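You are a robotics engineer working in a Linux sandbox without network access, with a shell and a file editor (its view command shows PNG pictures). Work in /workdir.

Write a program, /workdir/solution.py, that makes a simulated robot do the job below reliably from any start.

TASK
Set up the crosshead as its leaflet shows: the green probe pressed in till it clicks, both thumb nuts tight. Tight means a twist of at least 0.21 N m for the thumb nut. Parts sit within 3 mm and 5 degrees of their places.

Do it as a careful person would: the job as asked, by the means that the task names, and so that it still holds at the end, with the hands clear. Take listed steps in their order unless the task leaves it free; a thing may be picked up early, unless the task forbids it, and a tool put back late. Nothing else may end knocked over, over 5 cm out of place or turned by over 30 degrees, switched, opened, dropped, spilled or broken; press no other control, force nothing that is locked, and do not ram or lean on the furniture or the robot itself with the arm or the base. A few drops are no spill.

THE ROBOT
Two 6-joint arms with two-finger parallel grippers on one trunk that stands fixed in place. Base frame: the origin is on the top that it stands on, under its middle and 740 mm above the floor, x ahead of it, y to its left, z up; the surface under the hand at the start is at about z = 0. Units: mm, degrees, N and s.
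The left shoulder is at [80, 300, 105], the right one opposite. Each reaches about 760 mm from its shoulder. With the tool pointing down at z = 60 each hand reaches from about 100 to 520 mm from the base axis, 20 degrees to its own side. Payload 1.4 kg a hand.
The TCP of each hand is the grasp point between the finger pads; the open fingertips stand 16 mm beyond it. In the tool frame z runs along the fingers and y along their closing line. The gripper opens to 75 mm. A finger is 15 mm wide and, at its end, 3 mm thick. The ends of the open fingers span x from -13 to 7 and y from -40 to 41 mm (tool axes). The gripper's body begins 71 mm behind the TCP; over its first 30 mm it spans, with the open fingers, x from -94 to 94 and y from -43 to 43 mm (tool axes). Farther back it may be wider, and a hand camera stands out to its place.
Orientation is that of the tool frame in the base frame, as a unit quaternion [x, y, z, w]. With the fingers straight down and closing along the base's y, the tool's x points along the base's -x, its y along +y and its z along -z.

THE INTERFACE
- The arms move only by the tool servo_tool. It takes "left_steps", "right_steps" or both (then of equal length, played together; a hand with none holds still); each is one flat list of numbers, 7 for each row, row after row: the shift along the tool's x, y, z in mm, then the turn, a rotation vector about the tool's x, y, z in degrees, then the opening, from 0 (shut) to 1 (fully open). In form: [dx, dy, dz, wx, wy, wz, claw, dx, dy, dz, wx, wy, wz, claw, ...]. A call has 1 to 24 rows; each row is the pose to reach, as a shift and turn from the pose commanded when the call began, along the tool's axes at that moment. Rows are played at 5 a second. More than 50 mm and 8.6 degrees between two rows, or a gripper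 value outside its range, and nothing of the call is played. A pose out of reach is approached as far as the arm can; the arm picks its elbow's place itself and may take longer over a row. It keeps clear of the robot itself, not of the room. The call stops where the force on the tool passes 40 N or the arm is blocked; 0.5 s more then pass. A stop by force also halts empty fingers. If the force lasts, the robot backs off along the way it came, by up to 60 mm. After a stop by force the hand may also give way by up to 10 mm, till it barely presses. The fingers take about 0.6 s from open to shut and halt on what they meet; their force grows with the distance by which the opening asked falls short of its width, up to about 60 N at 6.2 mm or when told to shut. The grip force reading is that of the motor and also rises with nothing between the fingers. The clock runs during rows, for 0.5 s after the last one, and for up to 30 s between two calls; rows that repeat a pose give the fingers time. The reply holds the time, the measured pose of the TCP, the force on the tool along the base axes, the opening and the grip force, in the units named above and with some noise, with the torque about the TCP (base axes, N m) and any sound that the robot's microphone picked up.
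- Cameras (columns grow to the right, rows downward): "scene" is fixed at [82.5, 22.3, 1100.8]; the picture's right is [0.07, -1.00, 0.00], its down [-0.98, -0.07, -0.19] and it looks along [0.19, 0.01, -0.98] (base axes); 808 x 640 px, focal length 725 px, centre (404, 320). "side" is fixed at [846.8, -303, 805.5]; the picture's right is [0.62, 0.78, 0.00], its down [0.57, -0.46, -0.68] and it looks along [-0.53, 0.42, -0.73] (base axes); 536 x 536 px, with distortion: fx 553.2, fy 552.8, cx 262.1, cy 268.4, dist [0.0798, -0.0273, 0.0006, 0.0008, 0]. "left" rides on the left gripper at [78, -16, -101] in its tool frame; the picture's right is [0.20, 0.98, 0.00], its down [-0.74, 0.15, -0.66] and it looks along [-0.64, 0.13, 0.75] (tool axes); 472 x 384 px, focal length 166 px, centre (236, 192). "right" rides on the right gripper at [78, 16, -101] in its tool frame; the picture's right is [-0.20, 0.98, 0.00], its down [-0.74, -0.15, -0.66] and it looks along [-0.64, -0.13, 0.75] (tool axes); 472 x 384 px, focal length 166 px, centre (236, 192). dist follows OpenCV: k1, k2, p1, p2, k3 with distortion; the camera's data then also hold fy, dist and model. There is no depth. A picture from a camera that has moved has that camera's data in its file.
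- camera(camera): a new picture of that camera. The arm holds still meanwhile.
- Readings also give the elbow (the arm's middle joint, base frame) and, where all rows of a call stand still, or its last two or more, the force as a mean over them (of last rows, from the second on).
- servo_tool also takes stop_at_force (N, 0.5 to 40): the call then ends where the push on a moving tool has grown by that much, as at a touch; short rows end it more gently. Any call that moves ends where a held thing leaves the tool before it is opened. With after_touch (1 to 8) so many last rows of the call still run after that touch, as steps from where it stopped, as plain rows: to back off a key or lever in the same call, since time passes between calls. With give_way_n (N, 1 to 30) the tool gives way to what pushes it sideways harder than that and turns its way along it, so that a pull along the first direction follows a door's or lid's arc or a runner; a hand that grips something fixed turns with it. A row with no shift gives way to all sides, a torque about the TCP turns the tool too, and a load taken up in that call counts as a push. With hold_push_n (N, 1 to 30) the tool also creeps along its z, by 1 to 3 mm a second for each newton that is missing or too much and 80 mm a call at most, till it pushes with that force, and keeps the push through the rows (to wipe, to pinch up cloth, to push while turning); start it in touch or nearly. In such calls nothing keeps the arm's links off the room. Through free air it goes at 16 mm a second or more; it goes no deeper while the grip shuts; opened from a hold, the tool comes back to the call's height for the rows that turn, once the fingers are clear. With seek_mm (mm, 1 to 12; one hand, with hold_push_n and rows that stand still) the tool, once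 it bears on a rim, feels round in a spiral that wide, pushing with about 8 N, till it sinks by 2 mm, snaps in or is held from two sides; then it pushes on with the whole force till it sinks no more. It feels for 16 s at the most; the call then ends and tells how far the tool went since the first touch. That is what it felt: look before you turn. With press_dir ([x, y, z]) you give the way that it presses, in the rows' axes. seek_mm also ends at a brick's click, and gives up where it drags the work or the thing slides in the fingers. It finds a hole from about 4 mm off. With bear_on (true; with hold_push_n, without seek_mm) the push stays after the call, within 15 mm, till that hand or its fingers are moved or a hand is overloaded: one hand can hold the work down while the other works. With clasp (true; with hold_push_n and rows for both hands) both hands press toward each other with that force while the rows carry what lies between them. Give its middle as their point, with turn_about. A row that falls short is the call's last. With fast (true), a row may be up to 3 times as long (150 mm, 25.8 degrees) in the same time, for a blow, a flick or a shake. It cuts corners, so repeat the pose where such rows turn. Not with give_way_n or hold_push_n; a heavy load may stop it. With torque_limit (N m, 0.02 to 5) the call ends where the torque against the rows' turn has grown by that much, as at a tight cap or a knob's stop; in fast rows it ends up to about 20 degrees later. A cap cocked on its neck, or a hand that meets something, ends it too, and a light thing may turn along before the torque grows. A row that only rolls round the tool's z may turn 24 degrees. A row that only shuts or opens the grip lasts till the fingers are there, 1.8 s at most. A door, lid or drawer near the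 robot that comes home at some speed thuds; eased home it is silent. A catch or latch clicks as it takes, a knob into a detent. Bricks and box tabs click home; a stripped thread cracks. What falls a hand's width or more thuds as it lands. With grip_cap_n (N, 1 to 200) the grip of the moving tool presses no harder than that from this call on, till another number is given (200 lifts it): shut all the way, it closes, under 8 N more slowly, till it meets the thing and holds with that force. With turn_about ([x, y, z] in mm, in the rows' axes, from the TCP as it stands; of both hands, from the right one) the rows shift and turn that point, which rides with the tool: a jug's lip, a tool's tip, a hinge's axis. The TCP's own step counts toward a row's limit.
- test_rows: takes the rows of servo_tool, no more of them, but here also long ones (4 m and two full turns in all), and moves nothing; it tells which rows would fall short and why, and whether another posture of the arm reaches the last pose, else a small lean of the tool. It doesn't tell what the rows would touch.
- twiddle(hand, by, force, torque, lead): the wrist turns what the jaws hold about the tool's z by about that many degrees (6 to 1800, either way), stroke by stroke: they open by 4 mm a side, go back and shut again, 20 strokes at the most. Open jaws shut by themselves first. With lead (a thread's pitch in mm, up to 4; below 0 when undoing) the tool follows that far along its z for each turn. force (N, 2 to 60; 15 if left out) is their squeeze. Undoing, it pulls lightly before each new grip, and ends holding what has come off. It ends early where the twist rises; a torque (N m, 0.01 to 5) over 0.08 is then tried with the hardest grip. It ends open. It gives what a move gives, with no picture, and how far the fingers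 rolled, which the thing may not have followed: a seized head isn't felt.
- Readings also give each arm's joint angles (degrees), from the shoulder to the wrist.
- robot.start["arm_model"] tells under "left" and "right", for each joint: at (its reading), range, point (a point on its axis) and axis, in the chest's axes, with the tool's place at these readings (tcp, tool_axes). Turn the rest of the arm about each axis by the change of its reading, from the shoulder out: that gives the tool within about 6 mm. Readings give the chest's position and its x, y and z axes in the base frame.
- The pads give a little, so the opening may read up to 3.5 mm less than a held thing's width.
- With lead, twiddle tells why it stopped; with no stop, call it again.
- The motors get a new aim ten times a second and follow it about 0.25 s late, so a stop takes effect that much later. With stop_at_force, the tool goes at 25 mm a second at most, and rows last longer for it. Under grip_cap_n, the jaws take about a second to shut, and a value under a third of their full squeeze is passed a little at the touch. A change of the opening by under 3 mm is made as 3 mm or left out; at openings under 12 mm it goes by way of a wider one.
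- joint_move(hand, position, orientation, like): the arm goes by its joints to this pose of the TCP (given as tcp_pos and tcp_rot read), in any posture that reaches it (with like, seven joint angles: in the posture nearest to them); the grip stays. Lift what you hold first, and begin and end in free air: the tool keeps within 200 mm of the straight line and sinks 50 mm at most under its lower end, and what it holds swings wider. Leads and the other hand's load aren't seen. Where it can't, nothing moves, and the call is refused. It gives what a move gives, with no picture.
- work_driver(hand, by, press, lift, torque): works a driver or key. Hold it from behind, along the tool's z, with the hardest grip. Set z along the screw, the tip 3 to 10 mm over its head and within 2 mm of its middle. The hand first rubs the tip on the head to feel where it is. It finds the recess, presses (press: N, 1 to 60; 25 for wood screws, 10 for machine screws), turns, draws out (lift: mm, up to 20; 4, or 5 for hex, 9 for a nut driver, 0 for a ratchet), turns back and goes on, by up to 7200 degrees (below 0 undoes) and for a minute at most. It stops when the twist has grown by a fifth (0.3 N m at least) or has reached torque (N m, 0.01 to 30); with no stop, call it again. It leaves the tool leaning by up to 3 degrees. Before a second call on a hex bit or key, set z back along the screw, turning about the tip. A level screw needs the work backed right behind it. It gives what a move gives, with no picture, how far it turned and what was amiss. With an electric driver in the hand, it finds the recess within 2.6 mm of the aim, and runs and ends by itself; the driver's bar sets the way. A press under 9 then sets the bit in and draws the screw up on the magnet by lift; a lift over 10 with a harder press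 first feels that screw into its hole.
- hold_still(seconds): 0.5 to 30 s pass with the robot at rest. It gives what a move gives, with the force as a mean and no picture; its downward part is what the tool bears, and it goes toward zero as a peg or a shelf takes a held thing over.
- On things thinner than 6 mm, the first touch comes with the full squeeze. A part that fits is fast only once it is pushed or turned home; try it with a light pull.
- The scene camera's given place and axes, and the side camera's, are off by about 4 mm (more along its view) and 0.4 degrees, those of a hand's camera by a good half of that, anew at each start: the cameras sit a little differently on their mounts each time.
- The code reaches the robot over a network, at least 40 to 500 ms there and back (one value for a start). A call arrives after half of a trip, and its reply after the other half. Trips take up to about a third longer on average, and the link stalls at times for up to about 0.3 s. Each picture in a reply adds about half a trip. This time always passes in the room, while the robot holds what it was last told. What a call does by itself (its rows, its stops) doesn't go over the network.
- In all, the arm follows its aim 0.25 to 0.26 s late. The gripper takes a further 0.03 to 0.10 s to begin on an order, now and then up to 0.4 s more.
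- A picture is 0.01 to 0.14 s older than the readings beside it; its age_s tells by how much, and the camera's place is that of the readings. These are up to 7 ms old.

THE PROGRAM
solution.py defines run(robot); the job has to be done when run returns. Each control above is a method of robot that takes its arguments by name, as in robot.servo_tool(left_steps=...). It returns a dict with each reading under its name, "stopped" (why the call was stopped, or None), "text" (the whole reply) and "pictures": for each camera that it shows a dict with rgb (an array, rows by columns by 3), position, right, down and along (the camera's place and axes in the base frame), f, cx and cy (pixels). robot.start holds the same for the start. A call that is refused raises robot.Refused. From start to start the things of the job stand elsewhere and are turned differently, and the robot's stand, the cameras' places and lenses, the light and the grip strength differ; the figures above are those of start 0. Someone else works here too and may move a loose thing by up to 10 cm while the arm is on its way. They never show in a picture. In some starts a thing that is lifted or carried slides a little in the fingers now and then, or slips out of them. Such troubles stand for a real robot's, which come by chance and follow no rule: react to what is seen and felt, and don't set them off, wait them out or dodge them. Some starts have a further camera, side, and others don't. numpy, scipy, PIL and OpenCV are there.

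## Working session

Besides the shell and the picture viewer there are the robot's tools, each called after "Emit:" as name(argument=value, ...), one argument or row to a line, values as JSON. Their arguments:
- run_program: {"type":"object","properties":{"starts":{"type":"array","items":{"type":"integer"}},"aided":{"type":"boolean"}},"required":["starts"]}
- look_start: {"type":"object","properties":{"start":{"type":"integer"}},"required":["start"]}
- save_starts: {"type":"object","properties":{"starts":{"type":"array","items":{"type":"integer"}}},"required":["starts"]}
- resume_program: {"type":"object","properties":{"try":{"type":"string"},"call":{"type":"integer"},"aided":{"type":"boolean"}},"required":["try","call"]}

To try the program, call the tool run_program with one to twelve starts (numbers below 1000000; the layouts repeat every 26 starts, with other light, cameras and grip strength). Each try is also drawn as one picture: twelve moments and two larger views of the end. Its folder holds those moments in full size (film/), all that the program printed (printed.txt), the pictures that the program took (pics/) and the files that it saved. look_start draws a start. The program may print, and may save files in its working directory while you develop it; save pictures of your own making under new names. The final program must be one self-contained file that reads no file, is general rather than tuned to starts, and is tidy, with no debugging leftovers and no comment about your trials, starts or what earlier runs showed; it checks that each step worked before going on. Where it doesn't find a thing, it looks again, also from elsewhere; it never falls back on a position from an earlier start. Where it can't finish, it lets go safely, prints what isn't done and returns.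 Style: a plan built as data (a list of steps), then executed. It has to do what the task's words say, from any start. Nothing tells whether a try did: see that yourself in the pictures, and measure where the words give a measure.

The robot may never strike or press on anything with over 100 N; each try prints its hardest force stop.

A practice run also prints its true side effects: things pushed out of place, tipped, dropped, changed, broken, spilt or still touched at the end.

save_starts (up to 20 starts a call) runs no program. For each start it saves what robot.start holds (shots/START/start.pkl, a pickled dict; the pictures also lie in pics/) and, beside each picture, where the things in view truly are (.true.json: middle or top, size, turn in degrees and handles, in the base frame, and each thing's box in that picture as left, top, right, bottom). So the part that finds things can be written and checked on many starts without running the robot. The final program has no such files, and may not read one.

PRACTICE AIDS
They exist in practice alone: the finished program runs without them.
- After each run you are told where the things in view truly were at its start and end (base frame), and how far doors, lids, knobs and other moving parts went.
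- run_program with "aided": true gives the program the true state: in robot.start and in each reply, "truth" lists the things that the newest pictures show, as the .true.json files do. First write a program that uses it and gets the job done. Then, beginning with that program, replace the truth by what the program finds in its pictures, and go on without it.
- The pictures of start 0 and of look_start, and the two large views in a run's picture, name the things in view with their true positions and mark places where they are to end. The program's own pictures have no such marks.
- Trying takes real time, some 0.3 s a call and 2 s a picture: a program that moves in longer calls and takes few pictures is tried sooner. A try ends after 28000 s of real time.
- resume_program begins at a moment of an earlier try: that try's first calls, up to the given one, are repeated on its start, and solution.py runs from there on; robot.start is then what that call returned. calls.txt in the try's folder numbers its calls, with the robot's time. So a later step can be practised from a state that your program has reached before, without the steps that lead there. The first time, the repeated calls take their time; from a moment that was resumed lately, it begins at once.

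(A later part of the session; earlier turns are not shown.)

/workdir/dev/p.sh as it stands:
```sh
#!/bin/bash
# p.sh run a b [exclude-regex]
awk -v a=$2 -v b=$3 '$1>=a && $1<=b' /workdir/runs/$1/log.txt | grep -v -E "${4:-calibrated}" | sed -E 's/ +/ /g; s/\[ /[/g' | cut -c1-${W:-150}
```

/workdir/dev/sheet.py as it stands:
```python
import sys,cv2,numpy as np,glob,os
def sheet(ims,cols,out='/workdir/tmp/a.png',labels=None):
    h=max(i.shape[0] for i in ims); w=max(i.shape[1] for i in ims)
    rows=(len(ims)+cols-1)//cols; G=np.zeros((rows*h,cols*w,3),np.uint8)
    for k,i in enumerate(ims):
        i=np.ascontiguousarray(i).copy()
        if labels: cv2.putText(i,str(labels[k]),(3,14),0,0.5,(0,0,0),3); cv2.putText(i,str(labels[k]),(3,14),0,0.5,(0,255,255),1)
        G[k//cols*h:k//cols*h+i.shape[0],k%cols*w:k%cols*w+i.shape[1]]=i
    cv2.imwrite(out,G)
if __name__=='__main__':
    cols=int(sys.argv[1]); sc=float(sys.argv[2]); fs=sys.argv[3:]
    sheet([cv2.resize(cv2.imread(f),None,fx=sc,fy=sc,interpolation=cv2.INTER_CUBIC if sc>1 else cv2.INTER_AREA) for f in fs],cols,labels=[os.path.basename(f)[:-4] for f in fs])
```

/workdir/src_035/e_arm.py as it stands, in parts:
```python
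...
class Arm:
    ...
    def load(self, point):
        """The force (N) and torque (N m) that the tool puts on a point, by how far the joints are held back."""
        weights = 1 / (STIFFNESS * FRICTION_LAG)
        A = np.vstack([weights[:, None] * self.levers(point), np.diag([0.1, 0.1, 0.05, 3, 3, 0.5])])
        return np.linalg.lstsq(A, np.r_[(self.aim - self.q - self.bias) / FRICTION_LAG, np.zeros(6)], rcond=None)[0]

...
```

```bash
cd /workdir; W=150 dev/p.sh 037_start109 428 471 "calibrated|found"; grep -n "thumb nut" runs/037_start109/log.txt | cut -c1-80 | head -20;  python dev/sheet.py 5 0.8 runs/037_start109/f1{60,62,64,66,68,70,72,74,78,80}.jpg
```

```text
428 t684 #154 locate nut agree 0.89 n 66
428 t684 sighted nut [160.41 -219.29 -1. ] [162.58 -217.77 -0.03] 0.82
432 t690 at grasp [-0.35 0.32 0.54 0.1 0.12 0.15] [-0.5 0.5 -0.9]
433 t691 shut 28.50 51.80 [1.53 -0.58 1.34 0.03 0.08 -0.1 ] [1.43 -2.15 0.14]
435 t693 TRUTH thumb nut [147. -222. 26.] 0
435 t693 #155 grip nut agree 0.58 n 56
435 t693 #156 slid nut agree 0.51 n 41
437 t701 swept left [8.09 -26.88 121.67 40.66 83.59 -1.7 ] [-0.24 -0.64 0.09 -0.56 -0.34 0.01] [-1.57 -0.22 -2.38] True
438 t701 TRUTH thumb nut [350. 241. 165.] 1
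438 t701 #157 locate block agree 1.00 n 13
438 t701 #158 locate block agree 1.00 n 13
438 t701 #159 grip nut agree 0.77 n 68
440 t703 TRUTH thumb nut [351. 241. 159.] 1
440 t703 #160 locate block agree 1.00 n 14
442 t706 above -1.63 4.20 [-1.32 4.36 3.04]
443 t707 peck [0.29 4.69 1.21] [0.74 0.21 -2.58 -0.13 -0.2 -0.02]
444 t709 sank [-0.46 4.52 0.41] [0.18 1.12 -4.96 -0.22 0.01 -0.16]
445 t710 sank [-0.33 4.41 0.5 ] [-0.09 -0.19 -5.03 0.04 -0.02 0.04]
446 t710 TRUTH thumb nut [354. 246. 157.] 1
446 t710 #161 locate block agree 0.93 n 15
446 t710 stopped at [0.4 5.26 11.39] [1.48 0.2 ]
446 t710 #162 grip nut agree 0.76 n 64
446 t710 slid [0.88 5.08 1.37]
451 t716 above -1.48 -0.20 [-2.1 -0.78 1.79]
452 t718 peck [-2.3 -0.2 -0.12] [1.37 1.31 -3.66 -0.39 -0.37 -0.22]
453 t720 sank [-3.41 0.76 -0.94] [-0.33 -1.56 -5.29 0.24 -0.15 0.2 ]
454 t721 sank [-3.28 1. -0.94] [-0.13 -0.16 -4.99 0.02 -0.02 0.02]
455 t721 TRUTH thumb nut [348. 242. 154.] 0
455 t721 #163 locate block agree 1.00 n 21
455 t721 stopped at [-3.35 -0.73 9.18] [0.33 0.09]
455 t721 #164 grip nut agree 0.76 n 57
455 t721 slid [-3.47 -0.86 -0.9 ]
458 t725 above -0.33 -0.09 [-0.22 -0.17 2.31]
459 t726 peck [2.86 -0.26 2.16] [-0.53 -0.64 -3.5 -0.01 -0.61 0.14]
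460 t728 sank [1.9 0.09 1.27] [0.65 -0.92 -4.1 0.2 0.28 0.09]
461 t729 sank [1.98 -0.11 1.36] [0.1 0.28 -4.94 -0.04 0.03 -0.04]
462 t729 TRUTH thumb nut [353. 242. 157.] 1
462 t729 #165 locate block agree 1.00 n 14
462 t729 stopped at [2.38 0.81 11.23] [1.42 -0.03]
462 t729 #166 grip nut agree 0.78 n 60
462 t729 slid [2.65 0.71 1.22]
465 t733 above 0.38 0.03 [0.13 -0.38 2.06]
466 t735 peck [3.34 0.7 1.81] [-0.78 0.17 -3. -0.12 -0.59 -0.01]
467 t736 sank [2.4 0.93 1.17] [0.15 -2.09 -4.69 0.41 0.07 0.27]
468 t736 #167 locate block agree 1.00 n 14
468 t736 stopped at [2.25 0.71 11.5 ] [1.81 0.25]
468 t736 #168 grip nut agree 0.75 n 70
468 t736 slid [2.4 0.78 1.48]
471 t740 above -3.61 -0.25 [-4.2 -0.26 3.14]
508:435 t693 TRUTH thumb nut [ 147. -222.   26.] 0
512:438 t701 TRUTH thumb nut [350. 241. 165.] 1
516:440 t703 TRUTH thumb nut [351. 241. 159.] 1
522:446 t710 TRUTH thumb nut [354. 246. 157.] 1
531:455 t721 TRUTH thumb nut [348. 242. 154.] 0
540:462 t729 TRUTH thumb nut [353. 242. 157.] 1
602:528 t831 TRUTH thumb nut [184. 223.  28.] 1
605:530 t835 TRUTH thumb nut [348. 244. 170.] 0
613:542 t855 TRUTH thumb nut [180.  84.  29.] 2
618:553 t877 TRUTH thumb nut [182.  84.   7.] 0
646:584 t935 TRUTH thumb nut [448. 329.  26.] 2
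651:596 t957 TRUTH thumb nut [451. 327.   7.] 0
670:614 t996 TRUTH thumb nut [450. 327.  25.] 1
676:618 t1003 TRUTH thumb nut [347. 242. 168.] 0
681:627 t1016 TRUTH thumb nut [180.  87.  28.] 2
685:639 t1038 TRUTH thumb nut [179.  84.   7.] 0
713:670 t1096 TRUTH thumb nut [450. 325.  27.] 1
798:785 t1322 TRUTH thumb nut [351. 242. 168.] 1
```

View /workdir/tmp/a.png

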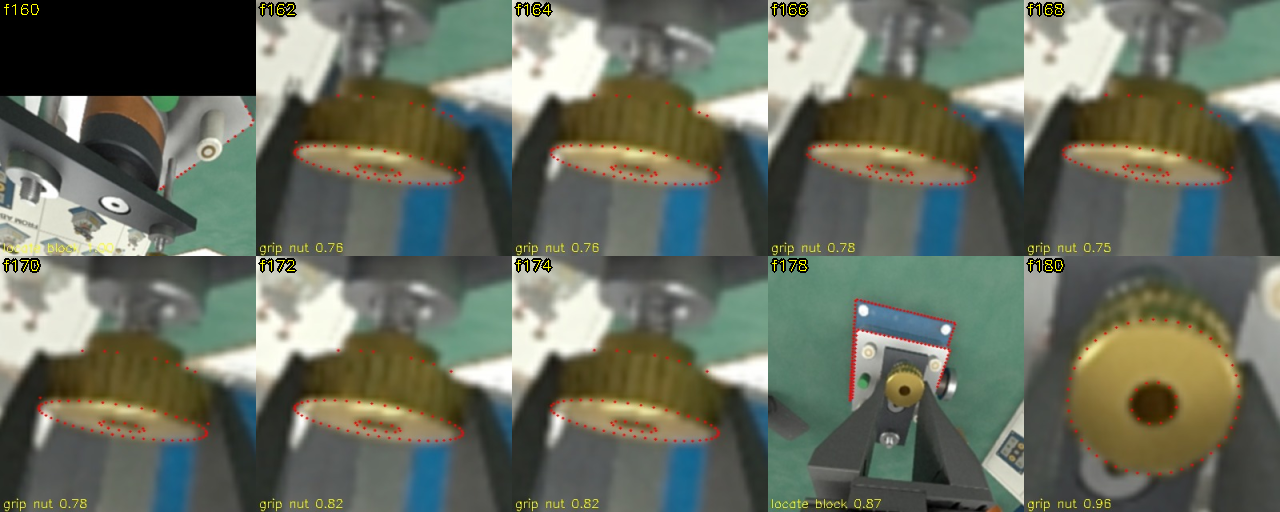

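```bash
cd /workdir; cat > dev/t50.py <<'EOF'
import glob,re,sys,collections
st=collections.defaultdict(list)
for pre in sys.argv[1:]:
  for f in sorted(glob.glob('/workdir/runs/%s*/log.txt'%pre)):
    cur=None
    def fin():
        if cur and cur['n']: st[cur['k']].append((cur['t'],cur['n'],cur['bad'],f.split('/')[-2][-6:]))
    for l in open(f):
        m=re.search(r' hold (\w+) (\w+) \S+ tilt (-?\d+)',l)
        if m: fin(); cur=dict(k=m[1],t=int(m[3]),n=0,bad=False)
        elif cur and 'stopped at' in l: cur['n']+=1
        elif cur and 'TROUBLE' in l and cur['n']: cur['bad']=True; fin(); cur=None
        elif 'STATE' in l: fin(); cur=None
    fin()
for k,v in st.items():
    print(k)
    for lo,hi in((-50,-1),(0,19),(20,29),(30,39),(40,49),(50,90)):
        w=[x for x in v if lo<=x[0]<=hi]
        if w: print('  ',lo,hi,len(w),sorted(collections.Counter(x[1] for x in w).items()),[x[3] for x in w if x[2]])
EOF
python dev/t50.py 035 037
```

```text
sleeve
   0 19 24 [(1, 23), (2, 1)] []
guider
   -50 -1 2 [(1, 2)] []
   0 19 21 [(1, 21)] []
ring
   0 19 23 [(1, 23)] []
carrier
   -50 -1 3 [(1, 3)] []
   0 19 17 [(1, 16), (2, 1)] []
   20 29 1 [(1, 1)] []
   30 39 1 [(1, 1)] []
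   40 49 1 [(1, 1)] []
die
   -50 -1 1 [(1, 1)] []
   0 19 21 [(1, 21)] []
   30 39 1 [(2, 1)] []
heater
   -50 -1 4 [(1, 4)] []
   0 19 39 [(1, 36), (2, 3)] []
   30 39 24 [(1, 24)] []
   40 49 24 [(1, 17), (2, 4), (3, 2), (12, 1)] ['tart13']
   50 90 2 [(1, 2)] []
probe
   20 29 23 [(1, 22), (4, 1)] []
plate
   -50 -1 1 [(1, 1)] []
   0 19 8 [(1, 4), (2, 4)] []
   20 29 10 [(1, 9), (3, 1)] []
   30 39 1 [(1, 1)] []
   40 49 4 [(2, 1), (3, 2), (12, 1)] ['tart18']
collar
   -50 -1 2 [(1, 2)] []
   0 19 17 [(1, 16), (2, 1)] []
   20 29 17 [(1, 17)] []
   30 39 4 [(1, 2), (2, 2)] []
   40 49 5 [(1, 4), (3, 1)] []
nut
   -50 -1 1 [(5, 1)] []
   0 19 19 [(2, 15), (3, 3), (13, 1)] ['art113']
   20 29 16 [(2, 11), (3, 3), (5, 1), (6, 1)] []
   30 39 3 [(3, 2), (5, 1)] []
   40 49 4 [(3, 1), (6, 1), (7, 1), (13, 1)] ['art109', 'art113']
```

```bash
cd /workdir; W=170 dev/p.sh 037_start123 583 606 "calibrated|locate block"; echo; W=170 dev/p.sh 037_start118 246 265 "calibrated|locate block|found"; grep -A16 "Traceback" runs/037_start118/log.txt | cut -c1-120 | grep File
```

```text
583 t939 TRUTH thumb nut [325. 267. 148.] 0
583 t939 #171 inspect nut agree 0.77 n 57
583 t939 verified nut 0.77 57 1.04 [0.77 0.76 0.36 0.21 0.16]
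583 t939 STATE 21 call 583
583 t939 rake right 6.58 [0.75 0.48 -0.46] [0.75 0.48 -0.46] [0.75 0.48 -0.46] [0.07 0.64 0.77] [inf inf inf inf inf 6.58 8.07 8.20 9.53 9.61]
585 t957 swept left [0.22 -15.12 57.43 -30.41 89.78 -0.21] [-0.24 0.32 -0.99 0.5 -0.08 0.4 ] [0.31 -1.13 -0.68] False
587 t964 swept right [19.39 39.13 80.11 -6.38 77.06 54.08] [0.12 0.38 0.19 0.5 -0.17 -0.05] [0.12 2.32 3.63] False
588 t964 #172 locate nut agree 0.94 n 65
588 t964 sighted nut [670.65 17.65 2.4 ] [673.67 18.4 0.02] 0.94
589 t967 swept right [22.41 61.39 56.77 -4.83 79.54 55.2 ] [0.21 0.32 0.13 -0.18 0.64 0.24] [-1.09 0.49 -0.62] False
590 t967 #173 locate nut agree 0.96 n 51
590 t967 sighted nut [671.18 18.42 0.98] [673.49 18.42 0.06] 0.94
592 t972 raking [-3.56 5.78 -0.33 -0.87 -0.86 0.02] [0.35 0.36 -0.91 0. 0.02 0.03]
593 t974 raking [-6.13 10.6 0.87 -2.07 -1.63 -0.11] [-3.5 -2.06 0.87 -0.11 0.03 -0.05]
594 t977 raking [-5.9 9.86 0.47 -1.89 -1.52 -0.24] [-2.1 -2.03 0.67 -0.07 0.14 0.11]
597 t987 swept right [-74.4 -35.27 88.34 80.77 90.32 0.18] [-0.67 -0.11 0.02 0.39 0.15 -0.34] [0.72 0.39 -0.54] False
598 t992 swept left [-75.67 -35.2 87.58 81.39 89.5 0.02] [0.52 0.08 0.01 0.35 0.49 0.29] [-0.98 -1.8 1.86] False
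599 t992 TRUTH thumb nut [675. 19. 7.] 0
599 t992 found 1 of 1 ('nut', 1.03, [665.0, 14.0])
599 t992 hold nut right 18.30 tilt 50 [4.66 0. 9.71] 15 bank 0.17
600 t1000 swept left [0.62 -15.14 57.1 -29.71 90.39 -0.1 ] [0.02 0.53 -0.66 -0.18 0.15 0.39] [0.06 -0.77 -0.43] False
602 t1007 swept right [30.78 41.82 61.12 21.9 94.82 17.95] [0.09 0.61 -0.27 -0.38 -0.04 -0.02] [0.18 -2.34 3.56] False
603 t1007 #174 locate nut agree 0.95 n 63
603 t1007 sighted nut [666.42 14.42 2.38] [670.82 14.86 0.02] 0.86
604 t1013 swept right [26.84 67.07 30.9 26.21 91.4 14.97] [-0.05 1.69 -2.06 0.85 0.31 0.07] [1.36 -2.97 4.49] False
605 t1013 #175 locate nut agree 0.40 n 68
605 t1013 #176 locate nut agree 0.76 n 66
605 t1013 sighted nut [670.21 19.34 12.98] [719.05 28.69 0.23] 0.23
605 t1013 TROUBLE the right arm does not reach there
606 t1015 TROUBLE the right arm does not reach there

246 t458 #92 locate heater agree 0.90 n 174
246 t458 sighted heater [756.27 -153.17 -2.25] [751.89 -150.51 -0.03] 0.75
247 t462 swept right [15.03 68.7 25.39 23.59 111.9 23.9 ] [-0.27 0.31 -0.04 0.21 -0.45 -0.2 ] [0.22 -0.16 -0.12] False
248 t462 #93 locate heater agree 0.78 n 163
248 t462 sighted heater [757.26 -152.08 -1.91] [754.4 -150.79 -0.04] 0.67
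254 t470 TROUBLE the right hand was held back
258 t482 swept right [-74.65 -35.43 89.37 80.01 90.38 -0.13] [-0.49 -0.03 0.1 0.27 -0.41 -0.18] [0.37 -1.65 -3.63] False
259 t487 swept left [-75.63 -34.79 88.34 80.81 89.62 0.79] [0.06 -0.35 -0. 0.29 -0.03 -0.15] [0.26 1.34 -1.94] False
260 t487 hold heater right 24.59 tilt 60 [6. 0. 50.76] 0 bank 0.17
261 t498 swept left [0.29 -14.94 56.76 -30.2 90.06 -0.24] [-0.09 0.07 -0.03 0.01 0.03 0.01] [-1.83 -0.5 1.04] False
263 t506 swept right [17.21 51.27 43.19 23.66 99.6 18.12] [0.08 0.12 0.23 -0.08 0.01 -0.03] [1.37 -0.14 0.53] False
264 t506 #94 locate heater agree 0.89 n 173
264 t506 sighted heater [758.29 -150.54 -0.32] [757.6 -150.39 -0.02] 0.90
264 t506 TROUBLE cannot convert float NaN to integer Traceback (most recent call last):
  File "solution.py", line 1964, in perform
  File "solution.py", line 1829, in fit
  File "solution.py", line 1821, in reach_for
  File "solution.py", line 1718, in take
  File "solution.py", line 1618, in close_in
  File "solution.py", line 1406, in travel
```

```bash
cd /workdir; ls runs/037_start123/pics | tail -8; python dev/sheet.py 4 1 runs/037_start123/f17{3,4,5,6}.jpg; cp tmp/a.png tmp/b.png; python dev/sheet.py 3 1 runs/037_start123/pics/{590,603,605}_right.png; python - <<'EOF'
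import cv2,numpy as np
a=cv2.imread('/workdir/tmp/a.png');b=cv2.imread('/workdir/tmp/b.png')
w=max(a.shape[1],b.shape[1]);f=lambda x:np.pad(x,((0,0),(0,w-x.shape[1]),(0,0)))
cv2.imwrite('/workdir/tmp/a.png',np.vstack([f(a),f(b)]))
EOF
```

```text
643_right.json
643_right.png
653_scene.json
653_scene.png
657_right.json
657_right.png
659_right.json
659_right.png[ WARN:0@0.010] global loadsave.cpp:275 findDecoder imread_('runs/037_start123/pics/590_right.png'): can't open/read file: check file path/integrity
Traceback (most recent call last):
  File "/workdir/dev/sheet.py", line 12, in <module>
    sheet([cv2.resize(cv2.imread(f),None,fx=sc,fy=sc,interpolation=cv2.INTER_CUBIC if sc>1 else cv2.INTER_AREA) for f in fs],cols,labels=[os.path.basename(f)[:-4] for f in fs])
           ~~~~~~~~~~^^^^^^^^^^^^^^^^^^^^^^^^^^^^^^^^^^^^^^^^^^^^^^^^^^^^^^^^^^^^^^^^^^^^^^^^^^^^^^^^^^^^^^^^^^
cv2.error: OpenCV(4.12.0) /io/opencv/modules/imgproc/src/resize.cpp:4208: error: (-215:Assertion failed) !ssize.empty() in function 'resize'
```

View /workdir/tmp/a.png

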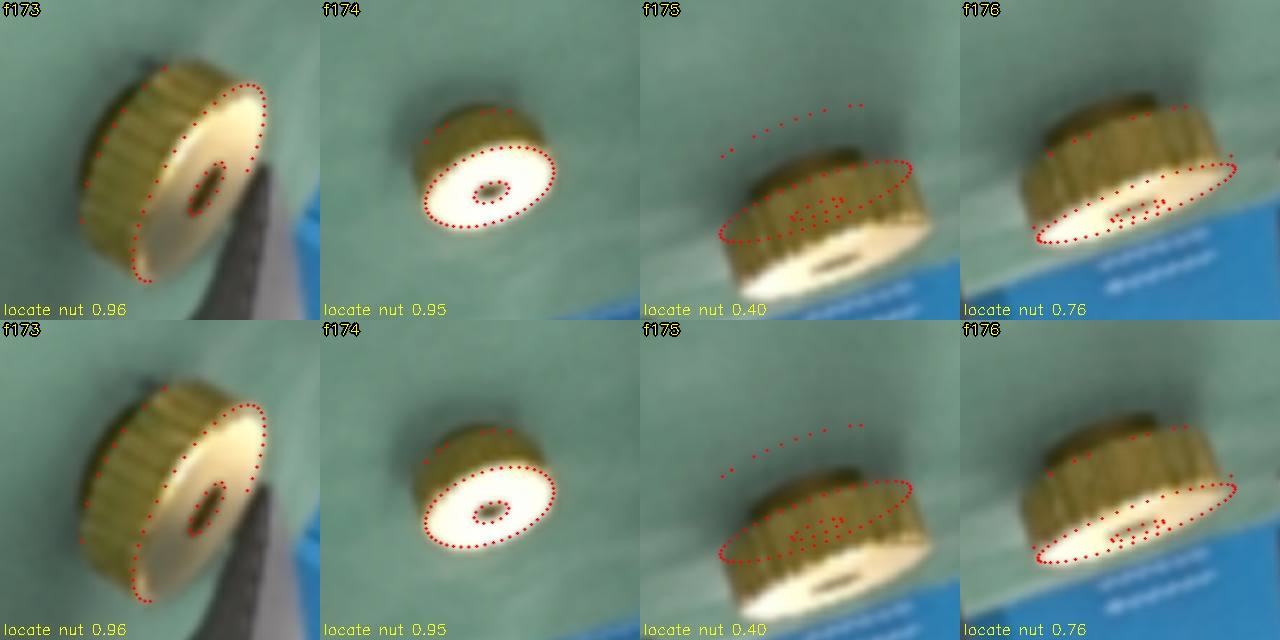

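```bash
cd /workdir; cat dev/lib.py | head -40; python - <<'EOF'
import pickle,numpy as np
np.set_printoptions(precision=1,suppress=True,linewidth=200)
F=pickle.load(open('/workdir/runs/037_start123/fits.pkl','rb'))
for f in F[-12:]:
    print(f['i'],f['call'],f['tag'],f['given'],f['cam'][:3,3],f['given']-f['cam'][:3,3])
EOF
tail -22 runs/037_start123/calls.txt | tr '\n' ';'; grep calibrated runs/037_start123/log.txt | sed -E 's/ +/ /g' | tail -8 | cut -c1-170; grep "swept right" runs/037_start123/log.txt | sed -E 's/ +/ /g' | tail -22 | cut -c1-150
```

```text
import glob as _g, sys as _s
_s.path.insert(0,'/workdir/dev')
for _f in sorted(_g.glob('/workdir/src/*.py')): exec(compile(open(_f).read(),_f,'exec'))
def dbg(*a): pass
def dbg_fit(*a): pass
import pickle, json, os, glob, time
from sheet import sheet
from x1 import truth, start, loadlog, loadpics
np.set_printoptions(precision=2,suppress=True,linewidth=200)
def overlay(view,items,centre=None,half=40,k=5):
    """items: (shape,T,colour)"""
    c=view.project(carry(items[0][1],UP*items[0][0].height/2)) if centre is None else centre
    M=np.array([[k,0,k*(half-c[0])],[0,k,k*(half-c[1])]],float)
    im=cv2.warpAffine((255*(np.clip(view.rgb,0,255)/255)**.75).astype(np.uint8)[:,:,::-1].copy(),M,(int(2*half*k),int(2*half*k)),flags=cv2.INTER_CUBIC)
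    for sh,T,col in items:
        o=Outline(view,sh,T,[(a,b) for a,b,_ in items if b is not T])
        if len(o.points):
            for p in o.at(T)[0]@M[:,:2].T+M[:,2]: cv2.circle(im,tuple(np.round(p*4).astype(int)),5,col,-1,cv2.LINE_AA,2)
    return im
def loadstate(run,k,s=None):
    import re
    s=int(re.search(r'start(\d+)',run).group(1)) if s is None else s
    import types
    class R: pass
    try: R.start=start(s)
    except Exception: R.start=None
    R.Refused=Exception
    R.test_rows=staticmethod(lambda **k:{'text':''})
    d=dict(SHAPES,BLOCK=BLOCK,RACK=RACK,POST=POST,LEAFLET=LEAFLET,ARM_BASE=ARM_BASE,robot=R,reply=R.start,table=None)
    G=globals()
    class U(pickle.Unpickler):
        def persistent_load(s,k): return d[k]
        def find_class(s,m,n): return G[n] if n in G and n in('Job','Arm','Thing','Chain','Sighting','Seat','Shape','Hold','Step') else super().find_class(m,n)
    return U(open(f'/workdir/runs/{run}/state_{k}.pkl','rb')).load()[0]
def picture_of(run,f,_c={}):
    if run not in _c:
        _c[run]=[(fn,json.load(open(fn))) for fn in sorted(glob.glob(run+'/pics/*[t].json')) if 'true' not in fn]
    c=[(fn,P) for fn,P in _c[run] if norm(np.array(P['position'])-f['given'])<1e-3]
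    if not c: return None
    fn,P=c[0]; P=dict(P,rgb=cv2.imread(fn[:-4]+'png')[:,:,::-1].copy())
165 514 locate block [364.5 215.6 271.5] [362.3 220.6 278.3] [ 2.2 -5.  -6.8]
166 518 locate block [364.3 216.9 293.8] [361.9 221.5 300.5] [ 2.4 -4.6 -6.7]
167 518 inspect nut [364.3 216.9 293.8] [361.9 221.5 300.5] [ 2.4 -4.6 -6.7]
168 520 locate block [233.4 262.1 274.9] [226.9 259.9 277.8] [ 6.5  2.2 -2.9]
169 520 locate block [233.4 262.1 274.9] [226.9 259.9 277.7] [ 6.5  2.2 -2.8]
170 583 locate block [236.8 262.  276.2] [229.6 260.1 277.9] [ 7.2  1.9 -1.7]
171 583 inspect nut [236.8 262.  276.2] [229.6 260.1 277.9] [ 7.2  1.9 -1.7]
172 588 locate nut [504.3 -16.9 143.9] [503.3 -20.  133.2] [ 1.   3.1 10.7]
173 590 locate nut [554.5  32.5  69.5] [553.7  28.6  57.3] [ 0.8  3.9 12.2]
174 603 locate nut [469.5  -2.4 130.4] [463.5 -11.6 123.2] [6.  9.2 7.2]
175 605 locate nut [545.4  -5.7  56.2] [540.4 -12.4  50.8] [5.  6.7 5.4]
176 605 locate nut [545.4  -5.7  56.2] [540.4 -12.4  50.8] [5.  6.7 5.4]
594 976.8 s servo_tool;595 978.5 s servo_tool;596 984.3 s servo_tool;597 986.6 s servo_tool;598 991.9 s servo_tool;599 992.3 s camera;600 999.7 s servo_tool;601 1005.4 s servo_tool;602 1007.1 s servo_tool;603 1007.5 s camera;604 1012.8 s servo_tool;605 1013.2 s camera;606 1014.9 s servo_tool;607 1016.3 s servo_tool;608 1017.4 s servo_tool;609 1018.5 s servo_tool;610 1019.5 s servo_tool;611 1020.7 s servo_tool;612 1021.8 s servo_tool;613 1022.9 s servo_tool;614 1024.0 s servo_tool;615 1025.2 s servo_tool;16 t48 calibrated right True [ 0.12 -0.29 0.53 3.71 1.21 0.88] [ 0.31 1.06 0.72 0.27 0.55 -0.03] [ 3.92 -8.47 -2.93 -0.91 -0.19 0.03] [ 78.48 12.3 -98.62]
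18 t52 calibrated right True [ 0.19 -0.14 0.22 3.86 1.21 0.93] [ 0.2 0.7 0.61 0.14 0.4 -0.07] [ 4.36 -9.08 -3.5 -1.01 -0.21 0.05] [ 78.51 12.38 -98.59]
22 t66 calibrated left True [ 0.29 0.27 0.21 1.43 -2.88 1.6 ] [-0. 1.47 0.81 0.01 -1.24 0.01] [-3.31 0.02 2.79 -0.31 0.21 -0.07] [ 79.37 -16.2 -98.5 ]
24 t69 calibrated left True [-0.88 0.88 -0.21 1.31 -4.63 0.88] [ 0.01 1.31 0.56 -0.05 -0.86 0.1 ] [-2.48 4.52 -1.67 0.5 -0.15 0.22] [ 79.39 -16.21 -98.48]
26 t75 calibrated left True [-0.69 0.95 -0.24 1.22 -4.51 1.18] [ 0.01 1.32 0.31 -0.14 -0.55 0.23] [-3.44 5.23 -1.81 0.48 -0.13 0.17] [ 79.35 -16.37 -98.49]
28 t80 calibrated left True [-0.6 0.39 0.08 1.04 -4.49 1.28] [ 0.16 0.64 0.65 -0.43 -0.5 0.24] [-3.3 5.7 -0.36 0.51 -0.08 0.15] [ 79.32 -16.36 -98.52]
30 t84 calibrated left True [-0.67 0.44 0.26 1.1 -4.49 1.16] [ 0.22 0.78 0.52 -0.49 -0.74 0.44] [-2.23 4.24 1.01 0.32 -0.22 0.17] [ 79.14 -16.49 -98.64]
32 t88 calibrated left True [-0.67 0.45 0.3 1.04 -4.49 1.18] [ 0.27 0.8 0.57 -0.2 -0.71 0.45] [-2.28 4.36 1.13 0.31 -0.24 0.17] [ 79.15 -16.47 -98.63]
2 t12 swept right [-75.81 -34.88 88.08 80.99 89.71 -0.69] [ 0.61 -0.32 0.12 0.16 0.49 0.49] [-1.88 -1.02 -0.72] False
7 t32 swept right [60.77 14.48 73.49 41.47 90.43 0.87] [ 0.35 0.49 -0.4 0.1 0.28 0.02] [-2.76 1.31 2.77] False
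9 t36 swept right [ 43.33 34.81 49.69 58.11 48.27 -45.07] [-0.13 0.25 -0.1 0.44 -0.2 -0.38] [-0.76 1.57 0.46] False
11 t41 swept right [ 78.73 36.49 37.41 70.51 129.09 45.82] [ 0.04 -0.84 1.05 -0.89 0.07 0.14] [-2.13 0.49 -4.25] False
13 t45 swept right [ 62.64 33.9 38.96 68.16 78.49 -14.8 ] [-0.06 -0.3 0.34 -0.09 -0.2 -0.14] [ 1.48 -0.08 1.82] False
15 t48 swept right [ 78.27 25.94 72.9 33.21 116.49 26.42] [ 0.24 -0.37 0.17 0.2 0.38 0.25] [-0.69 0.8 -0.61] False
17 t52 swept right [ 48.43 17.22 77.29 43.89 51.71 -39.01] [-0.15 -0.24 -0.3 0.94 -0.16 -0.29] [-0.03 -0.2 -1.62] False
20 t60 swept right [ -0.52 -15.19 56.74 -29.2 89.96 0.61] [ 0.37 -0.12 -0.18 -0.49 0.3 -0.45] [-1.37 -1. 0.09] False
242 t421 swept right [ 33.17 4.32 102.9 24.07 97.22 8.83] [ 0.02 0.41 -0.03 -0.04 0.2 -0.1 ] [-2.15 3.09 0.79] False
244 t424 swept right [ 21.1 12.12 108.87 9.88 89.05 0.29] [-0.03 0.04 0.28 -0.19 -0.03 -0.06] [ 1.15 -0.69 -0.67] False
253 t439 swept right [ 71.36 29.38 72.12 33.72 110.58 22.98] [ 0.23 0.12 0.33 -0.87 0.37 0.08] [-1.13 -0.95 0.56] True
271 t470 swept right [ -0.38 -15.22 56.72 -29.41 89.81 0.01] [ 0.26 -0.07 -0.17 -0.66 0.32 -0.43] [-2.63 -0.59 0.59] False
391 t664 swept right [ 32.98 48.47 40.22 56.77 68.18 -32.59] [ 0.06 0.02 0.19 -0.07 -0.03 -0.02] [0.5 4.25 1.06] False
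393 t667 swept right [ 25.19 54.31 45.22 49.11 64.72 -39.48] [-0.18 0.37 0.53 -0.63 -0.19 0.08] [-0.31 -0.91 2.55] False
403 t683 swept right [78.43 26.97 93.28 20.49 87.81 -1.45] [ 0.05 0.41 -0.29 -0.36 -0.36 0.12] [-2.02 -2.57 -1.02] True
462 t714 swept right [78.03 27.37 90.75 21.98 87.58 -1.83] [ 0.09 -0.43 -0.06 -0.03 0.05 0.01] [-0.5 0.65 -0.46] False
464 t723 swept right [ 0.06 -15.31 57.15 -29.99 90.17 0.18] [-0.14 -0.07 -0.24 -0.46 0.08 0.02] [-2.65 -0.2 0.24] False
587 t964 swept right [19.39 39.13 80.11 -6.38 77.06 54.08] [ 0.12 0.38 0.19 0.5 -0.17 -0.05] [0.12 2.32 3.63] False
589 t967 swept right [22.41 61.39 56.77 -4.83 79.54 55.2 ] [ 0.21 0.32 0.13 -0.18 0.64 0.24] [-1.09 0.49 -0.62] False
597 t987 swept right [-74.4 -35.27 88.34 80.77 90.32 0.18] [-0.67 -0.11 0.02 0.39 0.15 -0.34] [ 0.72 0.39 -0.54] False
602 t1007 swept right [30.78 41.82 61.12 21.9 94.82 17.95] [ 0.09 0.61 -0.27 -0.38 -0.04 -0.02] [ 0.18 -2.34 3.56] False
604 t1013 swept right [26.84 67.07 30.9 26.21 91.4 14.97] [-0.05 1.69 -2.06 0.85 0.31 0.07] [ 1.36 -2.97 4.49] False
```

```bash
cd /workdir; W=140 dev/p.sh 037_start110 520 720 "calibrated|locate|swept" | grep -E "rak|sighted|TROUB|hold|set down|TRUTH thumb" | head -75; cat dev/t6.py | head -50
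```

```text
520 t784 TRUTH thumb nut [324. -147. 148.] 0
520 t784 rake right 21.41 [0.86 0.22 -0.46] [0.82 0.07 -0.57] [0.77 -0. -0.64] [0.26 0.58 0.77] [inf inf inf 22.35 24.96 21.41 46.48]
522 t791 sighted nut [758.98 -180.54 -2.93] [754.98 -179.48 -0.02] 0.85
528 t802 raking [-3.8 6.86 -2.48 -0.57 -0.35 -0.19] [1.69 0.19 -2.05 0.18 -0.23 0.08]
529 t804 raking [-6.24 8.76 -1.49 -1.67 -0.9 0.13] [-2.39 0.6 -0.08 -0.08 -0.08 -0.26]
530 t806 raking [-4.26 6.92 -1.3 -1.43 -0.51 0.27] [-1.75 0.69 0.05 -0.12 -0.02 -0.24]
535 t820 TRUTH thumb nut [757. -172. 7.] 0
535 t820 rake right 21.64 [0.87 0.24 -0.42] [0.83 0.15 -0.54] [0.76 0.07 -0.64] [0.22 0.58 0.78] [21.64 26.48 35.98]
539 t835 sighted nut [753.91 -169.55 -1.28] [752.05 -169.12 -0.02] 0.75
543 t844 raking [-4.57 6.06 -1.46 -1.03 -0.62 -0.13] [2.74 1.02 -1.22 -0.03 0.21 0.01]
544 t846 raking [-6.02 9.29 -0.21 -1.91 -0.96 0.12] [-4.81 0.22 0.41 -0.11 -0.28 -0.39]
545 t848 raking [-0.82 5.6 -0.22 -1.09 -0.22 -0.18] [-2.37 0.07 0.51 -0.05 -0.15 -0.23]
551 t863 rake right 21.86 [0.86 0.23 -0.46] [0.79 0.22 -0.57] [0.76 0.07 -0.64] [0.25 0.59 0.77] [21.86 26.73 inf]
555 t880 sighted nut [750.61 -168.82 0.74] [751.83 -169.17 -0. ] 0.53
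561 t890 TROUBLE the right hand was held back
567 t906 rake right 38.68 [0.86 0.23 -0.46] [0.81 0.14 -0.57] [0.73 0.07 -0.68] [0.26 0.59 0.77] [38.68 44.02 inf]
571 t922 sighted nut [753.35 -172.98 -2.2 ] [749.93 -171.67 -0.01] 0.57
577 t933 raking [-3. 5.82 -1.52 -0.68 -0.54 -0.11] [2.52 -0.39 -1.35 0.12 0.12 0.27]
578 t935 raking [-1.32 10.94 -0.63 -1.71 -0.42 -0.08] [-4.82 -0.7 0.09 0.03 -0.54 -0.29]
579 t938 raking [1.63 5.83 -2.28 -0.79 0.36 -0.06] [-0.46 0.05 -0.68 -0.04 -0.19 -0.14]
585 t953 TRUTH thumb nut [753. -175. 7.] 0
585 t953 rake right 37.74 [0.86 0.23 -0.46] [0.81 0.14 -0.57] [0.74 0. -0.68] [0.26 0.59 0.77] [37.74 43.12 inf]
589 t969 sighted nut [747.75 -171.66 0.64] [748.61 -171.88 0. ] 0.80
595 t980 raking [-1.31 6.58 -1.93 -0.59 -0.06 -0.32] [1.24 0.02 -1.83 0.19 -0.24 0.04]
596 t982 raking [-4.8 8.74 -0.74 -1.67 -0.7 0.28] [-3.6 0.25 0.27 -0.13 -0.25 -0.31]
597 t985 raking [-3.04 6.26 -2.11 -0.86 -0.21 0.08] [-2.11 0.39 -0.79 -0.02 -0.48 -0.2 ]
603 t1000 rake right 37.24 [0.84 0.22 -0.5 ] [0.79 0.07 -0.61] [0.74 0. -0.68] [0.29 0.6 0.75] [37.24 42.97 inf]
607 t1017 sighted nut [749.78 -175.67 -1.45] [747.8 -175.08 -0.01] 0.74
611 t1026 raking [-3.73 5.59 -1.74 -0.49 -0.34 -0.05] [-0.96 -0.36 -1.85 0.23 -0.57 -0.02]
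612 t1028 raking [-6.89 9.15 -0.62 -1.93 -1.04 0.34] [-3.67 0.51 0.25 -0.12 -0.19 -0.3 ]
613 t1031 raking [-4.23 8.7 -1.35 -1.66 -0.81 0.4 ] [-2.32 0.2 0.01 -0.05 -0.1 -0.14]
618 t1044 TRUTH thumb nut [745. -178. 7.] 0
618 t1044 rake right 29.50 [0.83 0.15 -0.54] [0.77 -0. -0.64] [0.7 -0.06 -0.71] [0.37 0.57 0.73] [29.50 36.46 45.69]
622 t1061 sighted nut [740.39 -174.68 1.42] [742.17 -175.45 0.01] 0.75
627 t1071 raking [-3.12 4.98 -2.17 -0.42 -0.33 -0.05] [0.8 -0.41 -1.73 0.17 -0.26 0.15]
628 t1073 raking [-2.93 10.02 -0.77 -1.72 -0.84 0.71] [-3.01 -0.41 0.31 -0.03 -0.18 -0.04]
629 t1076 raking [-2.15 9.01 -4.42 -1.28 -0.35 0.25] [-0.78 0.06 -0.67 -0. -0.15 -0.07]
635 t1091 TRUTH thumb nut [736. -180. 7.] 0
635 t1091 rake right 30.37 [0.79 0.07 -0.61] [0.73 -0.06 -0.68] [0.7 -0.12 -0.71] [0.48 0.54 0.69] [30.37 36.15 inf]
639 t1108 sighted nut [732.58 -179.67 -1.61] [730.87 -178.84 -0.01] 0.75
644 t1118 raking [-2.84 6. -1.87 -0.75 -0.53 0.03] [0.03 -0.68 -1.43 0.13 -0.24 0.11]
645 t1121 raking [-2.03 11.85 -1.07 -2.27 -0.8 0.41] [-3.73 -0.6 0.31 0.06 -0.2 -0.09]
646 t1123 raking [-3.63 11.28 -1.99 -1.74 -0.63 0.97] [-4.48 -0.51 -0.75 0.04 -0.75 0.02]
651 t1137 TRUTH thumb nut [727. -182. 7.] 0
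651 t1137 rake right 21.78 [0.77 -0. -0.64] [0.7 -0.06 -0.71] [0.65 -0.18 -0.74] [0.56 0.5 0.66] [21.78 30.42 inf]
655 t1155 sighted nut [725.24 -179.25 -0.08] [725.24 -179.23 -0. ] 0.82
660 t1166 raking [-1.51 2.88 -0.27 -0.66 -0.23 0.24] [0.52 -0.33 -0.52 0.04 0.09 0.08]
661 t1168 raking [-1.81 8.57 -1.43 -1.39 -0.46 0.66] [-2.8 -0.32 0.07 -0.01 -0.34 -0.03]
662 t1170 raking [0.04 11.17 -3.29 -2.02 0.23 0.81] [-2.63 -0.17 -0.37 -0.07 -0.29 -0.11]
667 t1184 TRUTH thumb nut [720. -185. 7.] 0
667 t1184 rake right 21.75 [0.73 -0.13 -0.68] [0.7 -0.13 -0.71] [0.62 -0.17 -0.77] [0.66 0.39 0.64] [inf 22.92 31.68 21.75 inf]
671 t1203 sighted nut [719.22 -183.87 -1.6 ] [717.97 -182.19 -0.01] 0.75
673 t1208 sighted nut [718.92 -185.17 -0.24] [718.78 -184.85 0. ] 0.61
678 t1215 raking [-1.46 5.47 0.3 -1.38 -0.45 0.38] [-0.93 -0.61 0.82 0.04 0.26 0.03]
679 t1218 raking [-2.26 6.86 -0.94 -1.4 -0.36 0.83] [-1.29 -0.22 0.37 0.01 0.11 0.01]
680 t1220 raking [1.66 10.77 -3. -2.21 -0.06 0.92] [0.13 -0.15 0.15 -0.07 0.44 -0.06]
685 t1233 TRUTH thumb nut [706. -189. 7.] 0
685 t1233 TROUBLE no way to bring the nut to its seat
686 t1233 rake right 19.61 [0.7 -0.13 -0.71] [0.62 -0.17 -0.77] [0.59 -0.16 -0.79] [0.69 0.38 0.61] [inf inf inf 19.61 25.48 20.55 36.54 20.
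690 t1253 sighted nut [705.9 -187.8 -1.16] [705.17 -186.74 -0.01] 0.92
692 t1257 sighted nut [705.33 -188.33 0.59] [705.71 -188.94 0.01] 0.95
695 t1262 raking [-0.97 2.48 -0.19 -0.38 -0.26 0.04] [-0.58 -0.73 -0.9 0.13 -0.26 0.12]
696 t1265 raking [-1.12 9.59 0.46 -2.03 -0.17 1.1 ] [-2.25 0.04 0.33 -0.1 -0.02 -0.09]
697 t1267 raking [-0.7 10.05 -2.43 -1.55 -0.04 1.04] [-3.91 -1.3 -0.93 0.15 -0.81 0.18]
702 t1281 TRUTH thumb nut [691. -193. 7.] 0
702 t1281 rake right 24.84 [0.64 0.05 -0.77] [0.57 -0. -0.82] [0.57 -0.05 -0.82] [-0.76 -0.06 -0.64] [inf inf inf inf inf 24.84 26.10 25.54 
706 t1301 sighted nut [690.7 -191.81 -0.35] [690.52 -191.85 -0.01] 1.00
708 t1304 sighted nut [690.19 -194.56 1.19] [691.09 -193.77 0.01] 0.91
712 t1311 raking [-0.43 -3.73 -2.16 0.65 -0.08 0.22] [0.16 -0.59 -0.55 0.04 -0.04 0.11]
713 t1314 raking [-1.14 -6.88 -3.2 1.37 -0.21 0.14] [0.08 0.54 -0.59 -0.12 0.15 -0.12]
714 t1316 raking [-2.78 -8.85 -2.61 2.05 -0.12 0.24] [-1.91 -0.51 -0.16 0.12 -0.12 0.14]
719 t1330 TRUTH thumb nut [687. -194. 7.] 0
719 t1330 rake right 25.50 [0.61 0.05 -0.79] [0.57 -0. -0.82] [0.56 -0.1 -0.82] [-0.79 -0.06 -0.61] [inf inf inf inf inf 25.50 29.73 27.62 i
from fake import *
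import sys
class Stop(Exception): pass
def make(s):
    things,arms=world(s)
    class R:
        start=start(s); Refused=KeyError
        def test_rows(**k): return dict(text='')
    job=Job(R); job.things=things; job.block=things[0]; P=R.start['pictures']['scene']; v=View(P,camera_pose(P)); job.table=v,np.ones(v.rgb.shape[:2],np.float32)
    return job
if __name__=='__main__':
  for s in map(int,sys.argv[1:]):
    job=make(s); out=[]; t0=time.time()
    def desc(h): return '%s%d%s(%d)'%(h.arm.side[0].upper(),round(np.degrees(np.arctan2(h.grip[0,2],-h.grip[2,2]))),'' if abs(carry(h.grip,TIP*UP)[0])<5 else '*',h.cost)
    def take(h): out.append('RELAY '+h.thing.kind+desc(h)); h.arm.held,h.arm.grip=h.thing,inverse(h.grip)
    def stop(*a): raise Stop(a)
    job.take=take; job.travel=stop; job.close_in=stop; sd=job.set_down; rk=job.rake
    def set_down(arm,seat):
        try: sd(arm,seat)
        except Stop: out.append('to%s'%arm.held.place.round()); arm.held=None
    def rake(t):
        try: rk(t)
        except Stop as e: a=e.args[0]; T=a[2](); d=unit((t.place-carry(T,TIP*UP))*(1,1,0)); t.T=shifted(t.T,26*d); out.append('RAKE %s %s'%(a[0].side,d[:2]))
    job.set_down=set_down; job.rake=rake
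    for step in PLAN:
        if step.action is not Job.fit: continue
        seat=step.arguments[0]
        try: h=job.reach_for(seat)
        except Trouble as e: out.append('!!%s'%e); continue
        if h.cost>12: out.append(seat.kind[:3]+':'+desc(h))
        h.thing.T=seat.frame(job.block.T); h.thing.fixed=True; job.seated[seat]=h.thing
    for n in NUTS:
        try: a,t,f,l=job.strokes(n); out.append('%s%d/%d'%(a.side[0],t,f-l))
        except (Trouble,KeyError) as e: out.append('!!%s'%e)
    print(s,'%ds'%(time.time()-t0),*out,flush=True)
```

```bash
cd /workdir; W=100 dev/p.sh 037_start113 430 540 "calibrated|locate|swept|above|peck|found" | grep -v " sank " | head -48; echo; W=100 dev/p.sh 037_start113 655 762 "calibrated|locate|swept|above|peck|found| sank " | head -56
```

```text
432 t586 TRUTH thrust collar [325. 166. 138.] 3
432 t586 TRUTH thrust collar [325. 82. 135.] 0
432 t586 stopped at [-0.86 0.03 0.38] [1.19 -0.14]
436 t590 #151 inspect collar agree 0.88 n 49
436 t590 verified collar 0.88 49 0.42 [0.88 0.28 0.33 0.40 0.36 0.29 0.20 0.18]
436 t590 STATE 19 call 436
436 t590 hold nut left 2.85 tilt 15 [-0.32 0. 6.92] -80 -30 bank -0.00
441 t604 sighted nut [131.46 -49.83 -2.53] [131.89 -48.58 -0.02] 0.98
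443 t606 sighted nut [132.51 -49.97 -2.12] [131.8 -48.24 -0.04] 0.95
447 t610 at grasp [0.92 0.43 0.49 -0.08 0.1 0.2 ] [-0.3 3.9 -1.5]
448 t611 shut 28.60 59.60 [0.78 0.02 0.48 -0.06 0.21 0.13] [0.19 1.38 0.03]
450 t612 TRUTH thumb nut [135. -38. 27.] 1
450 t612 #154 grip nut agree 0.86 n 56
452 t616 TRUTH thumb nut [326. 166. 167.] 1
452 t616 #157 grip nut agree 0.84 n 58
454 t618 TRUTH thumb nut [327. 166. 161.] 0
459 t622 TRUTH thumb nut [327. 170. 157.] 2
459 t622 stopped at [-1.18 3.97 10.75] [-0.03 0.3 ]
459 t622 #160 grip nut agree 0.89 n 65
459 t622 slid [-1.13 3.91 0.68]
465 t627 TRUTH thumb nut [325. 165. 157.] 0
465 t627 stopped at [-0.04 -0.69 10.71] [0.22 0.1 ]
465 t627 #162 grip nut agree 0.93 n 61
465 t627 slid [-0.23 -0.74 0.7 ]
471 t632 stopped at [0.03 -1. 10.81] [0.17 -0.2 ]
471 t632 #164 grip nut agree 0.85 n 60
471 t632 slid [0.46 -0.91 0.71]
478 t638 TRUTH thumb nut [328. 165. 157.] 1
478 t638 stopped at [2.7 -0.26 10.47] [0.58 0. ]
478 t638 #166 grip nut agree 0.88 n 59
478 t638 slid [2.57 -0.18 0.71]
484 t643 TRUTH thumb nut [322. 167. 157.] 1
484 t643 stopped at [-3.16 -0.66 11.04] [0.06 -0.03]
484 t643 #168 grip nut agree 0.95 n 59
484 t643 slid [-3.03 -0.71 0.69]
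490 t648 stopped at [-0.03 1.5 11.03] [0.28 0.34]
490 t648 #170 grip nut agree 0.93 n 59
490 t648 slid [0.34 1.52 0.7 ]
496 t653 stopped at [-0.5 -2.09 10.32] [0.21 0.04]
496 t653 #172 grip nut agree 0.92 n 64
496 t653 slid [-0.97 -2.19 0.7 ]
503 t658 stopped at [3.46 0. 10.46] [0.13 0.15]
503 t658 #174 grip nut agree 0.94 n 56
503 t658 slid [3.09 -0.14 0.7 ]
511 t665 stopped at [-2.81 0.2 10.47] [0.45 -0.03]
511 t665 #176 grip nut agree 0.84 n 56
511 t665 slid [-3.01 0.15 0.7 ]
518 t671 stopped at [1.62 0.83 11.06] [0.42 -0.04]

655 t874 TRUTH thumb nut [467. 142. 24.] 0
655 t874 #204 grip nut agree 0.76 n 62
657 t879 TRUTH thumb nut [323. 85. 164.] 1
657 t879 #207 grip nut agree 0.69 n 66
659 t881 TRUTH thumb nut [325. 83. 160.] 0
665 t886 TRUTH thumb nut [328. 86. 157.] 1
665 t886 stopped at [0.84 4.83 10.89] [1.77 -0.03]
665 t886 #210 grip nut agree 0.76 n 66
665 t886 slid [0.37 4.74 0.86]
672 t892 TRUTH thumb nut [327. 83. 157.] 2
672 t892 stopped at [2.47 3.22 10.92] [2.14 0.5 ]
672 t892 #212 grip nut agree 0.72 n 62
672 t892 slid [2.57 3.05 0.98]
679 t899 TRUTH thumb nut [320. 82. 157.] 1
679 t899 stopped at [-4.79 -4.67 10.82] [1.7 0.07]
679 t899 #214 grip nut agree 0.83 n 61
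679 t899 slid [-5.32 -4.55 0.8 ]
687 t906 stopped at [2.95 1.01 11.3 ] [1.89 0.07]
687 t906 #216 grip nut agree 0.81 n 61
687 t906 slid [2.59 1.02 1.36]
695 t913 TRUTH thumb nut [325. 83. 154.] 0
695 t913 stopped at [-2.76 -0.5 8.64] [2.18 0.52]
695 t913 #218 grip nut agree 0.84 n 60
695 t913 slid [-3.05 -0.3 -1.41]
704 t921 stopped at [-0.26 2.81 11.17] [1.25 0.18]
704 t921 #220 grip nut agree 0.83 n 55
704 t921 slid [-0.25 2.64 1.25]
712 t928 TRUTH thumb nut [325. 79. 157.] 2
712 t928 stopped at [2.29 -1.41 11.39] [2.04 0.16]
712 t928 #222 grip nut agree 0.85 n 63
712 t928 slid [2.25 -1.45 1.38]
720 t935 stopped at [3.69 -1.41 11.13] [1.91 0.1 ]
720 t935 #224 grip nut agree 0.82 n 61
720 t935 slid [3.7 -1.41 1.16]
727 t942 stopped at [-5.03 -3.89 11.58] [2.22 -0.47]
727 t942 #226 grip nut agree 0.81 n 69
727 t942 slid [-5.02 -3.92 1.57]
737 t950 stopped at [-3.22 -0.48 8.92] [0.3 -0.38]
737 t950 #228 grip nut agree 0.84 n 69
737 t950 slid [-3.5 -0.41 -1.1 ]
746 t958 TRUTH thumb nut [328. 78. 157.] 2
746 t958 stopped at [4.08 -0.54 11.47] [1.85 -0.15]
746 t958 #230 grip nut agree 0.82 n 69
746 t958 slid [4.16 -0.6 1.48]
753 t965 stopped at [0.02 -3.1 11.14] [2.02 -0.23]
753 t965 #232 grip nut agree 0.88 n 68
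753 t965 slid [-0.29 -2.98 1.04]
761 t972 stopped at [0.4 0.6 11.15] [2.01 -1.05]
761 t972 #234 grip nut agree 0.83 n 58
761 t972 slid [1.01 0.56 1.18]
761 t972 TROUBLE the nut does not go in
```

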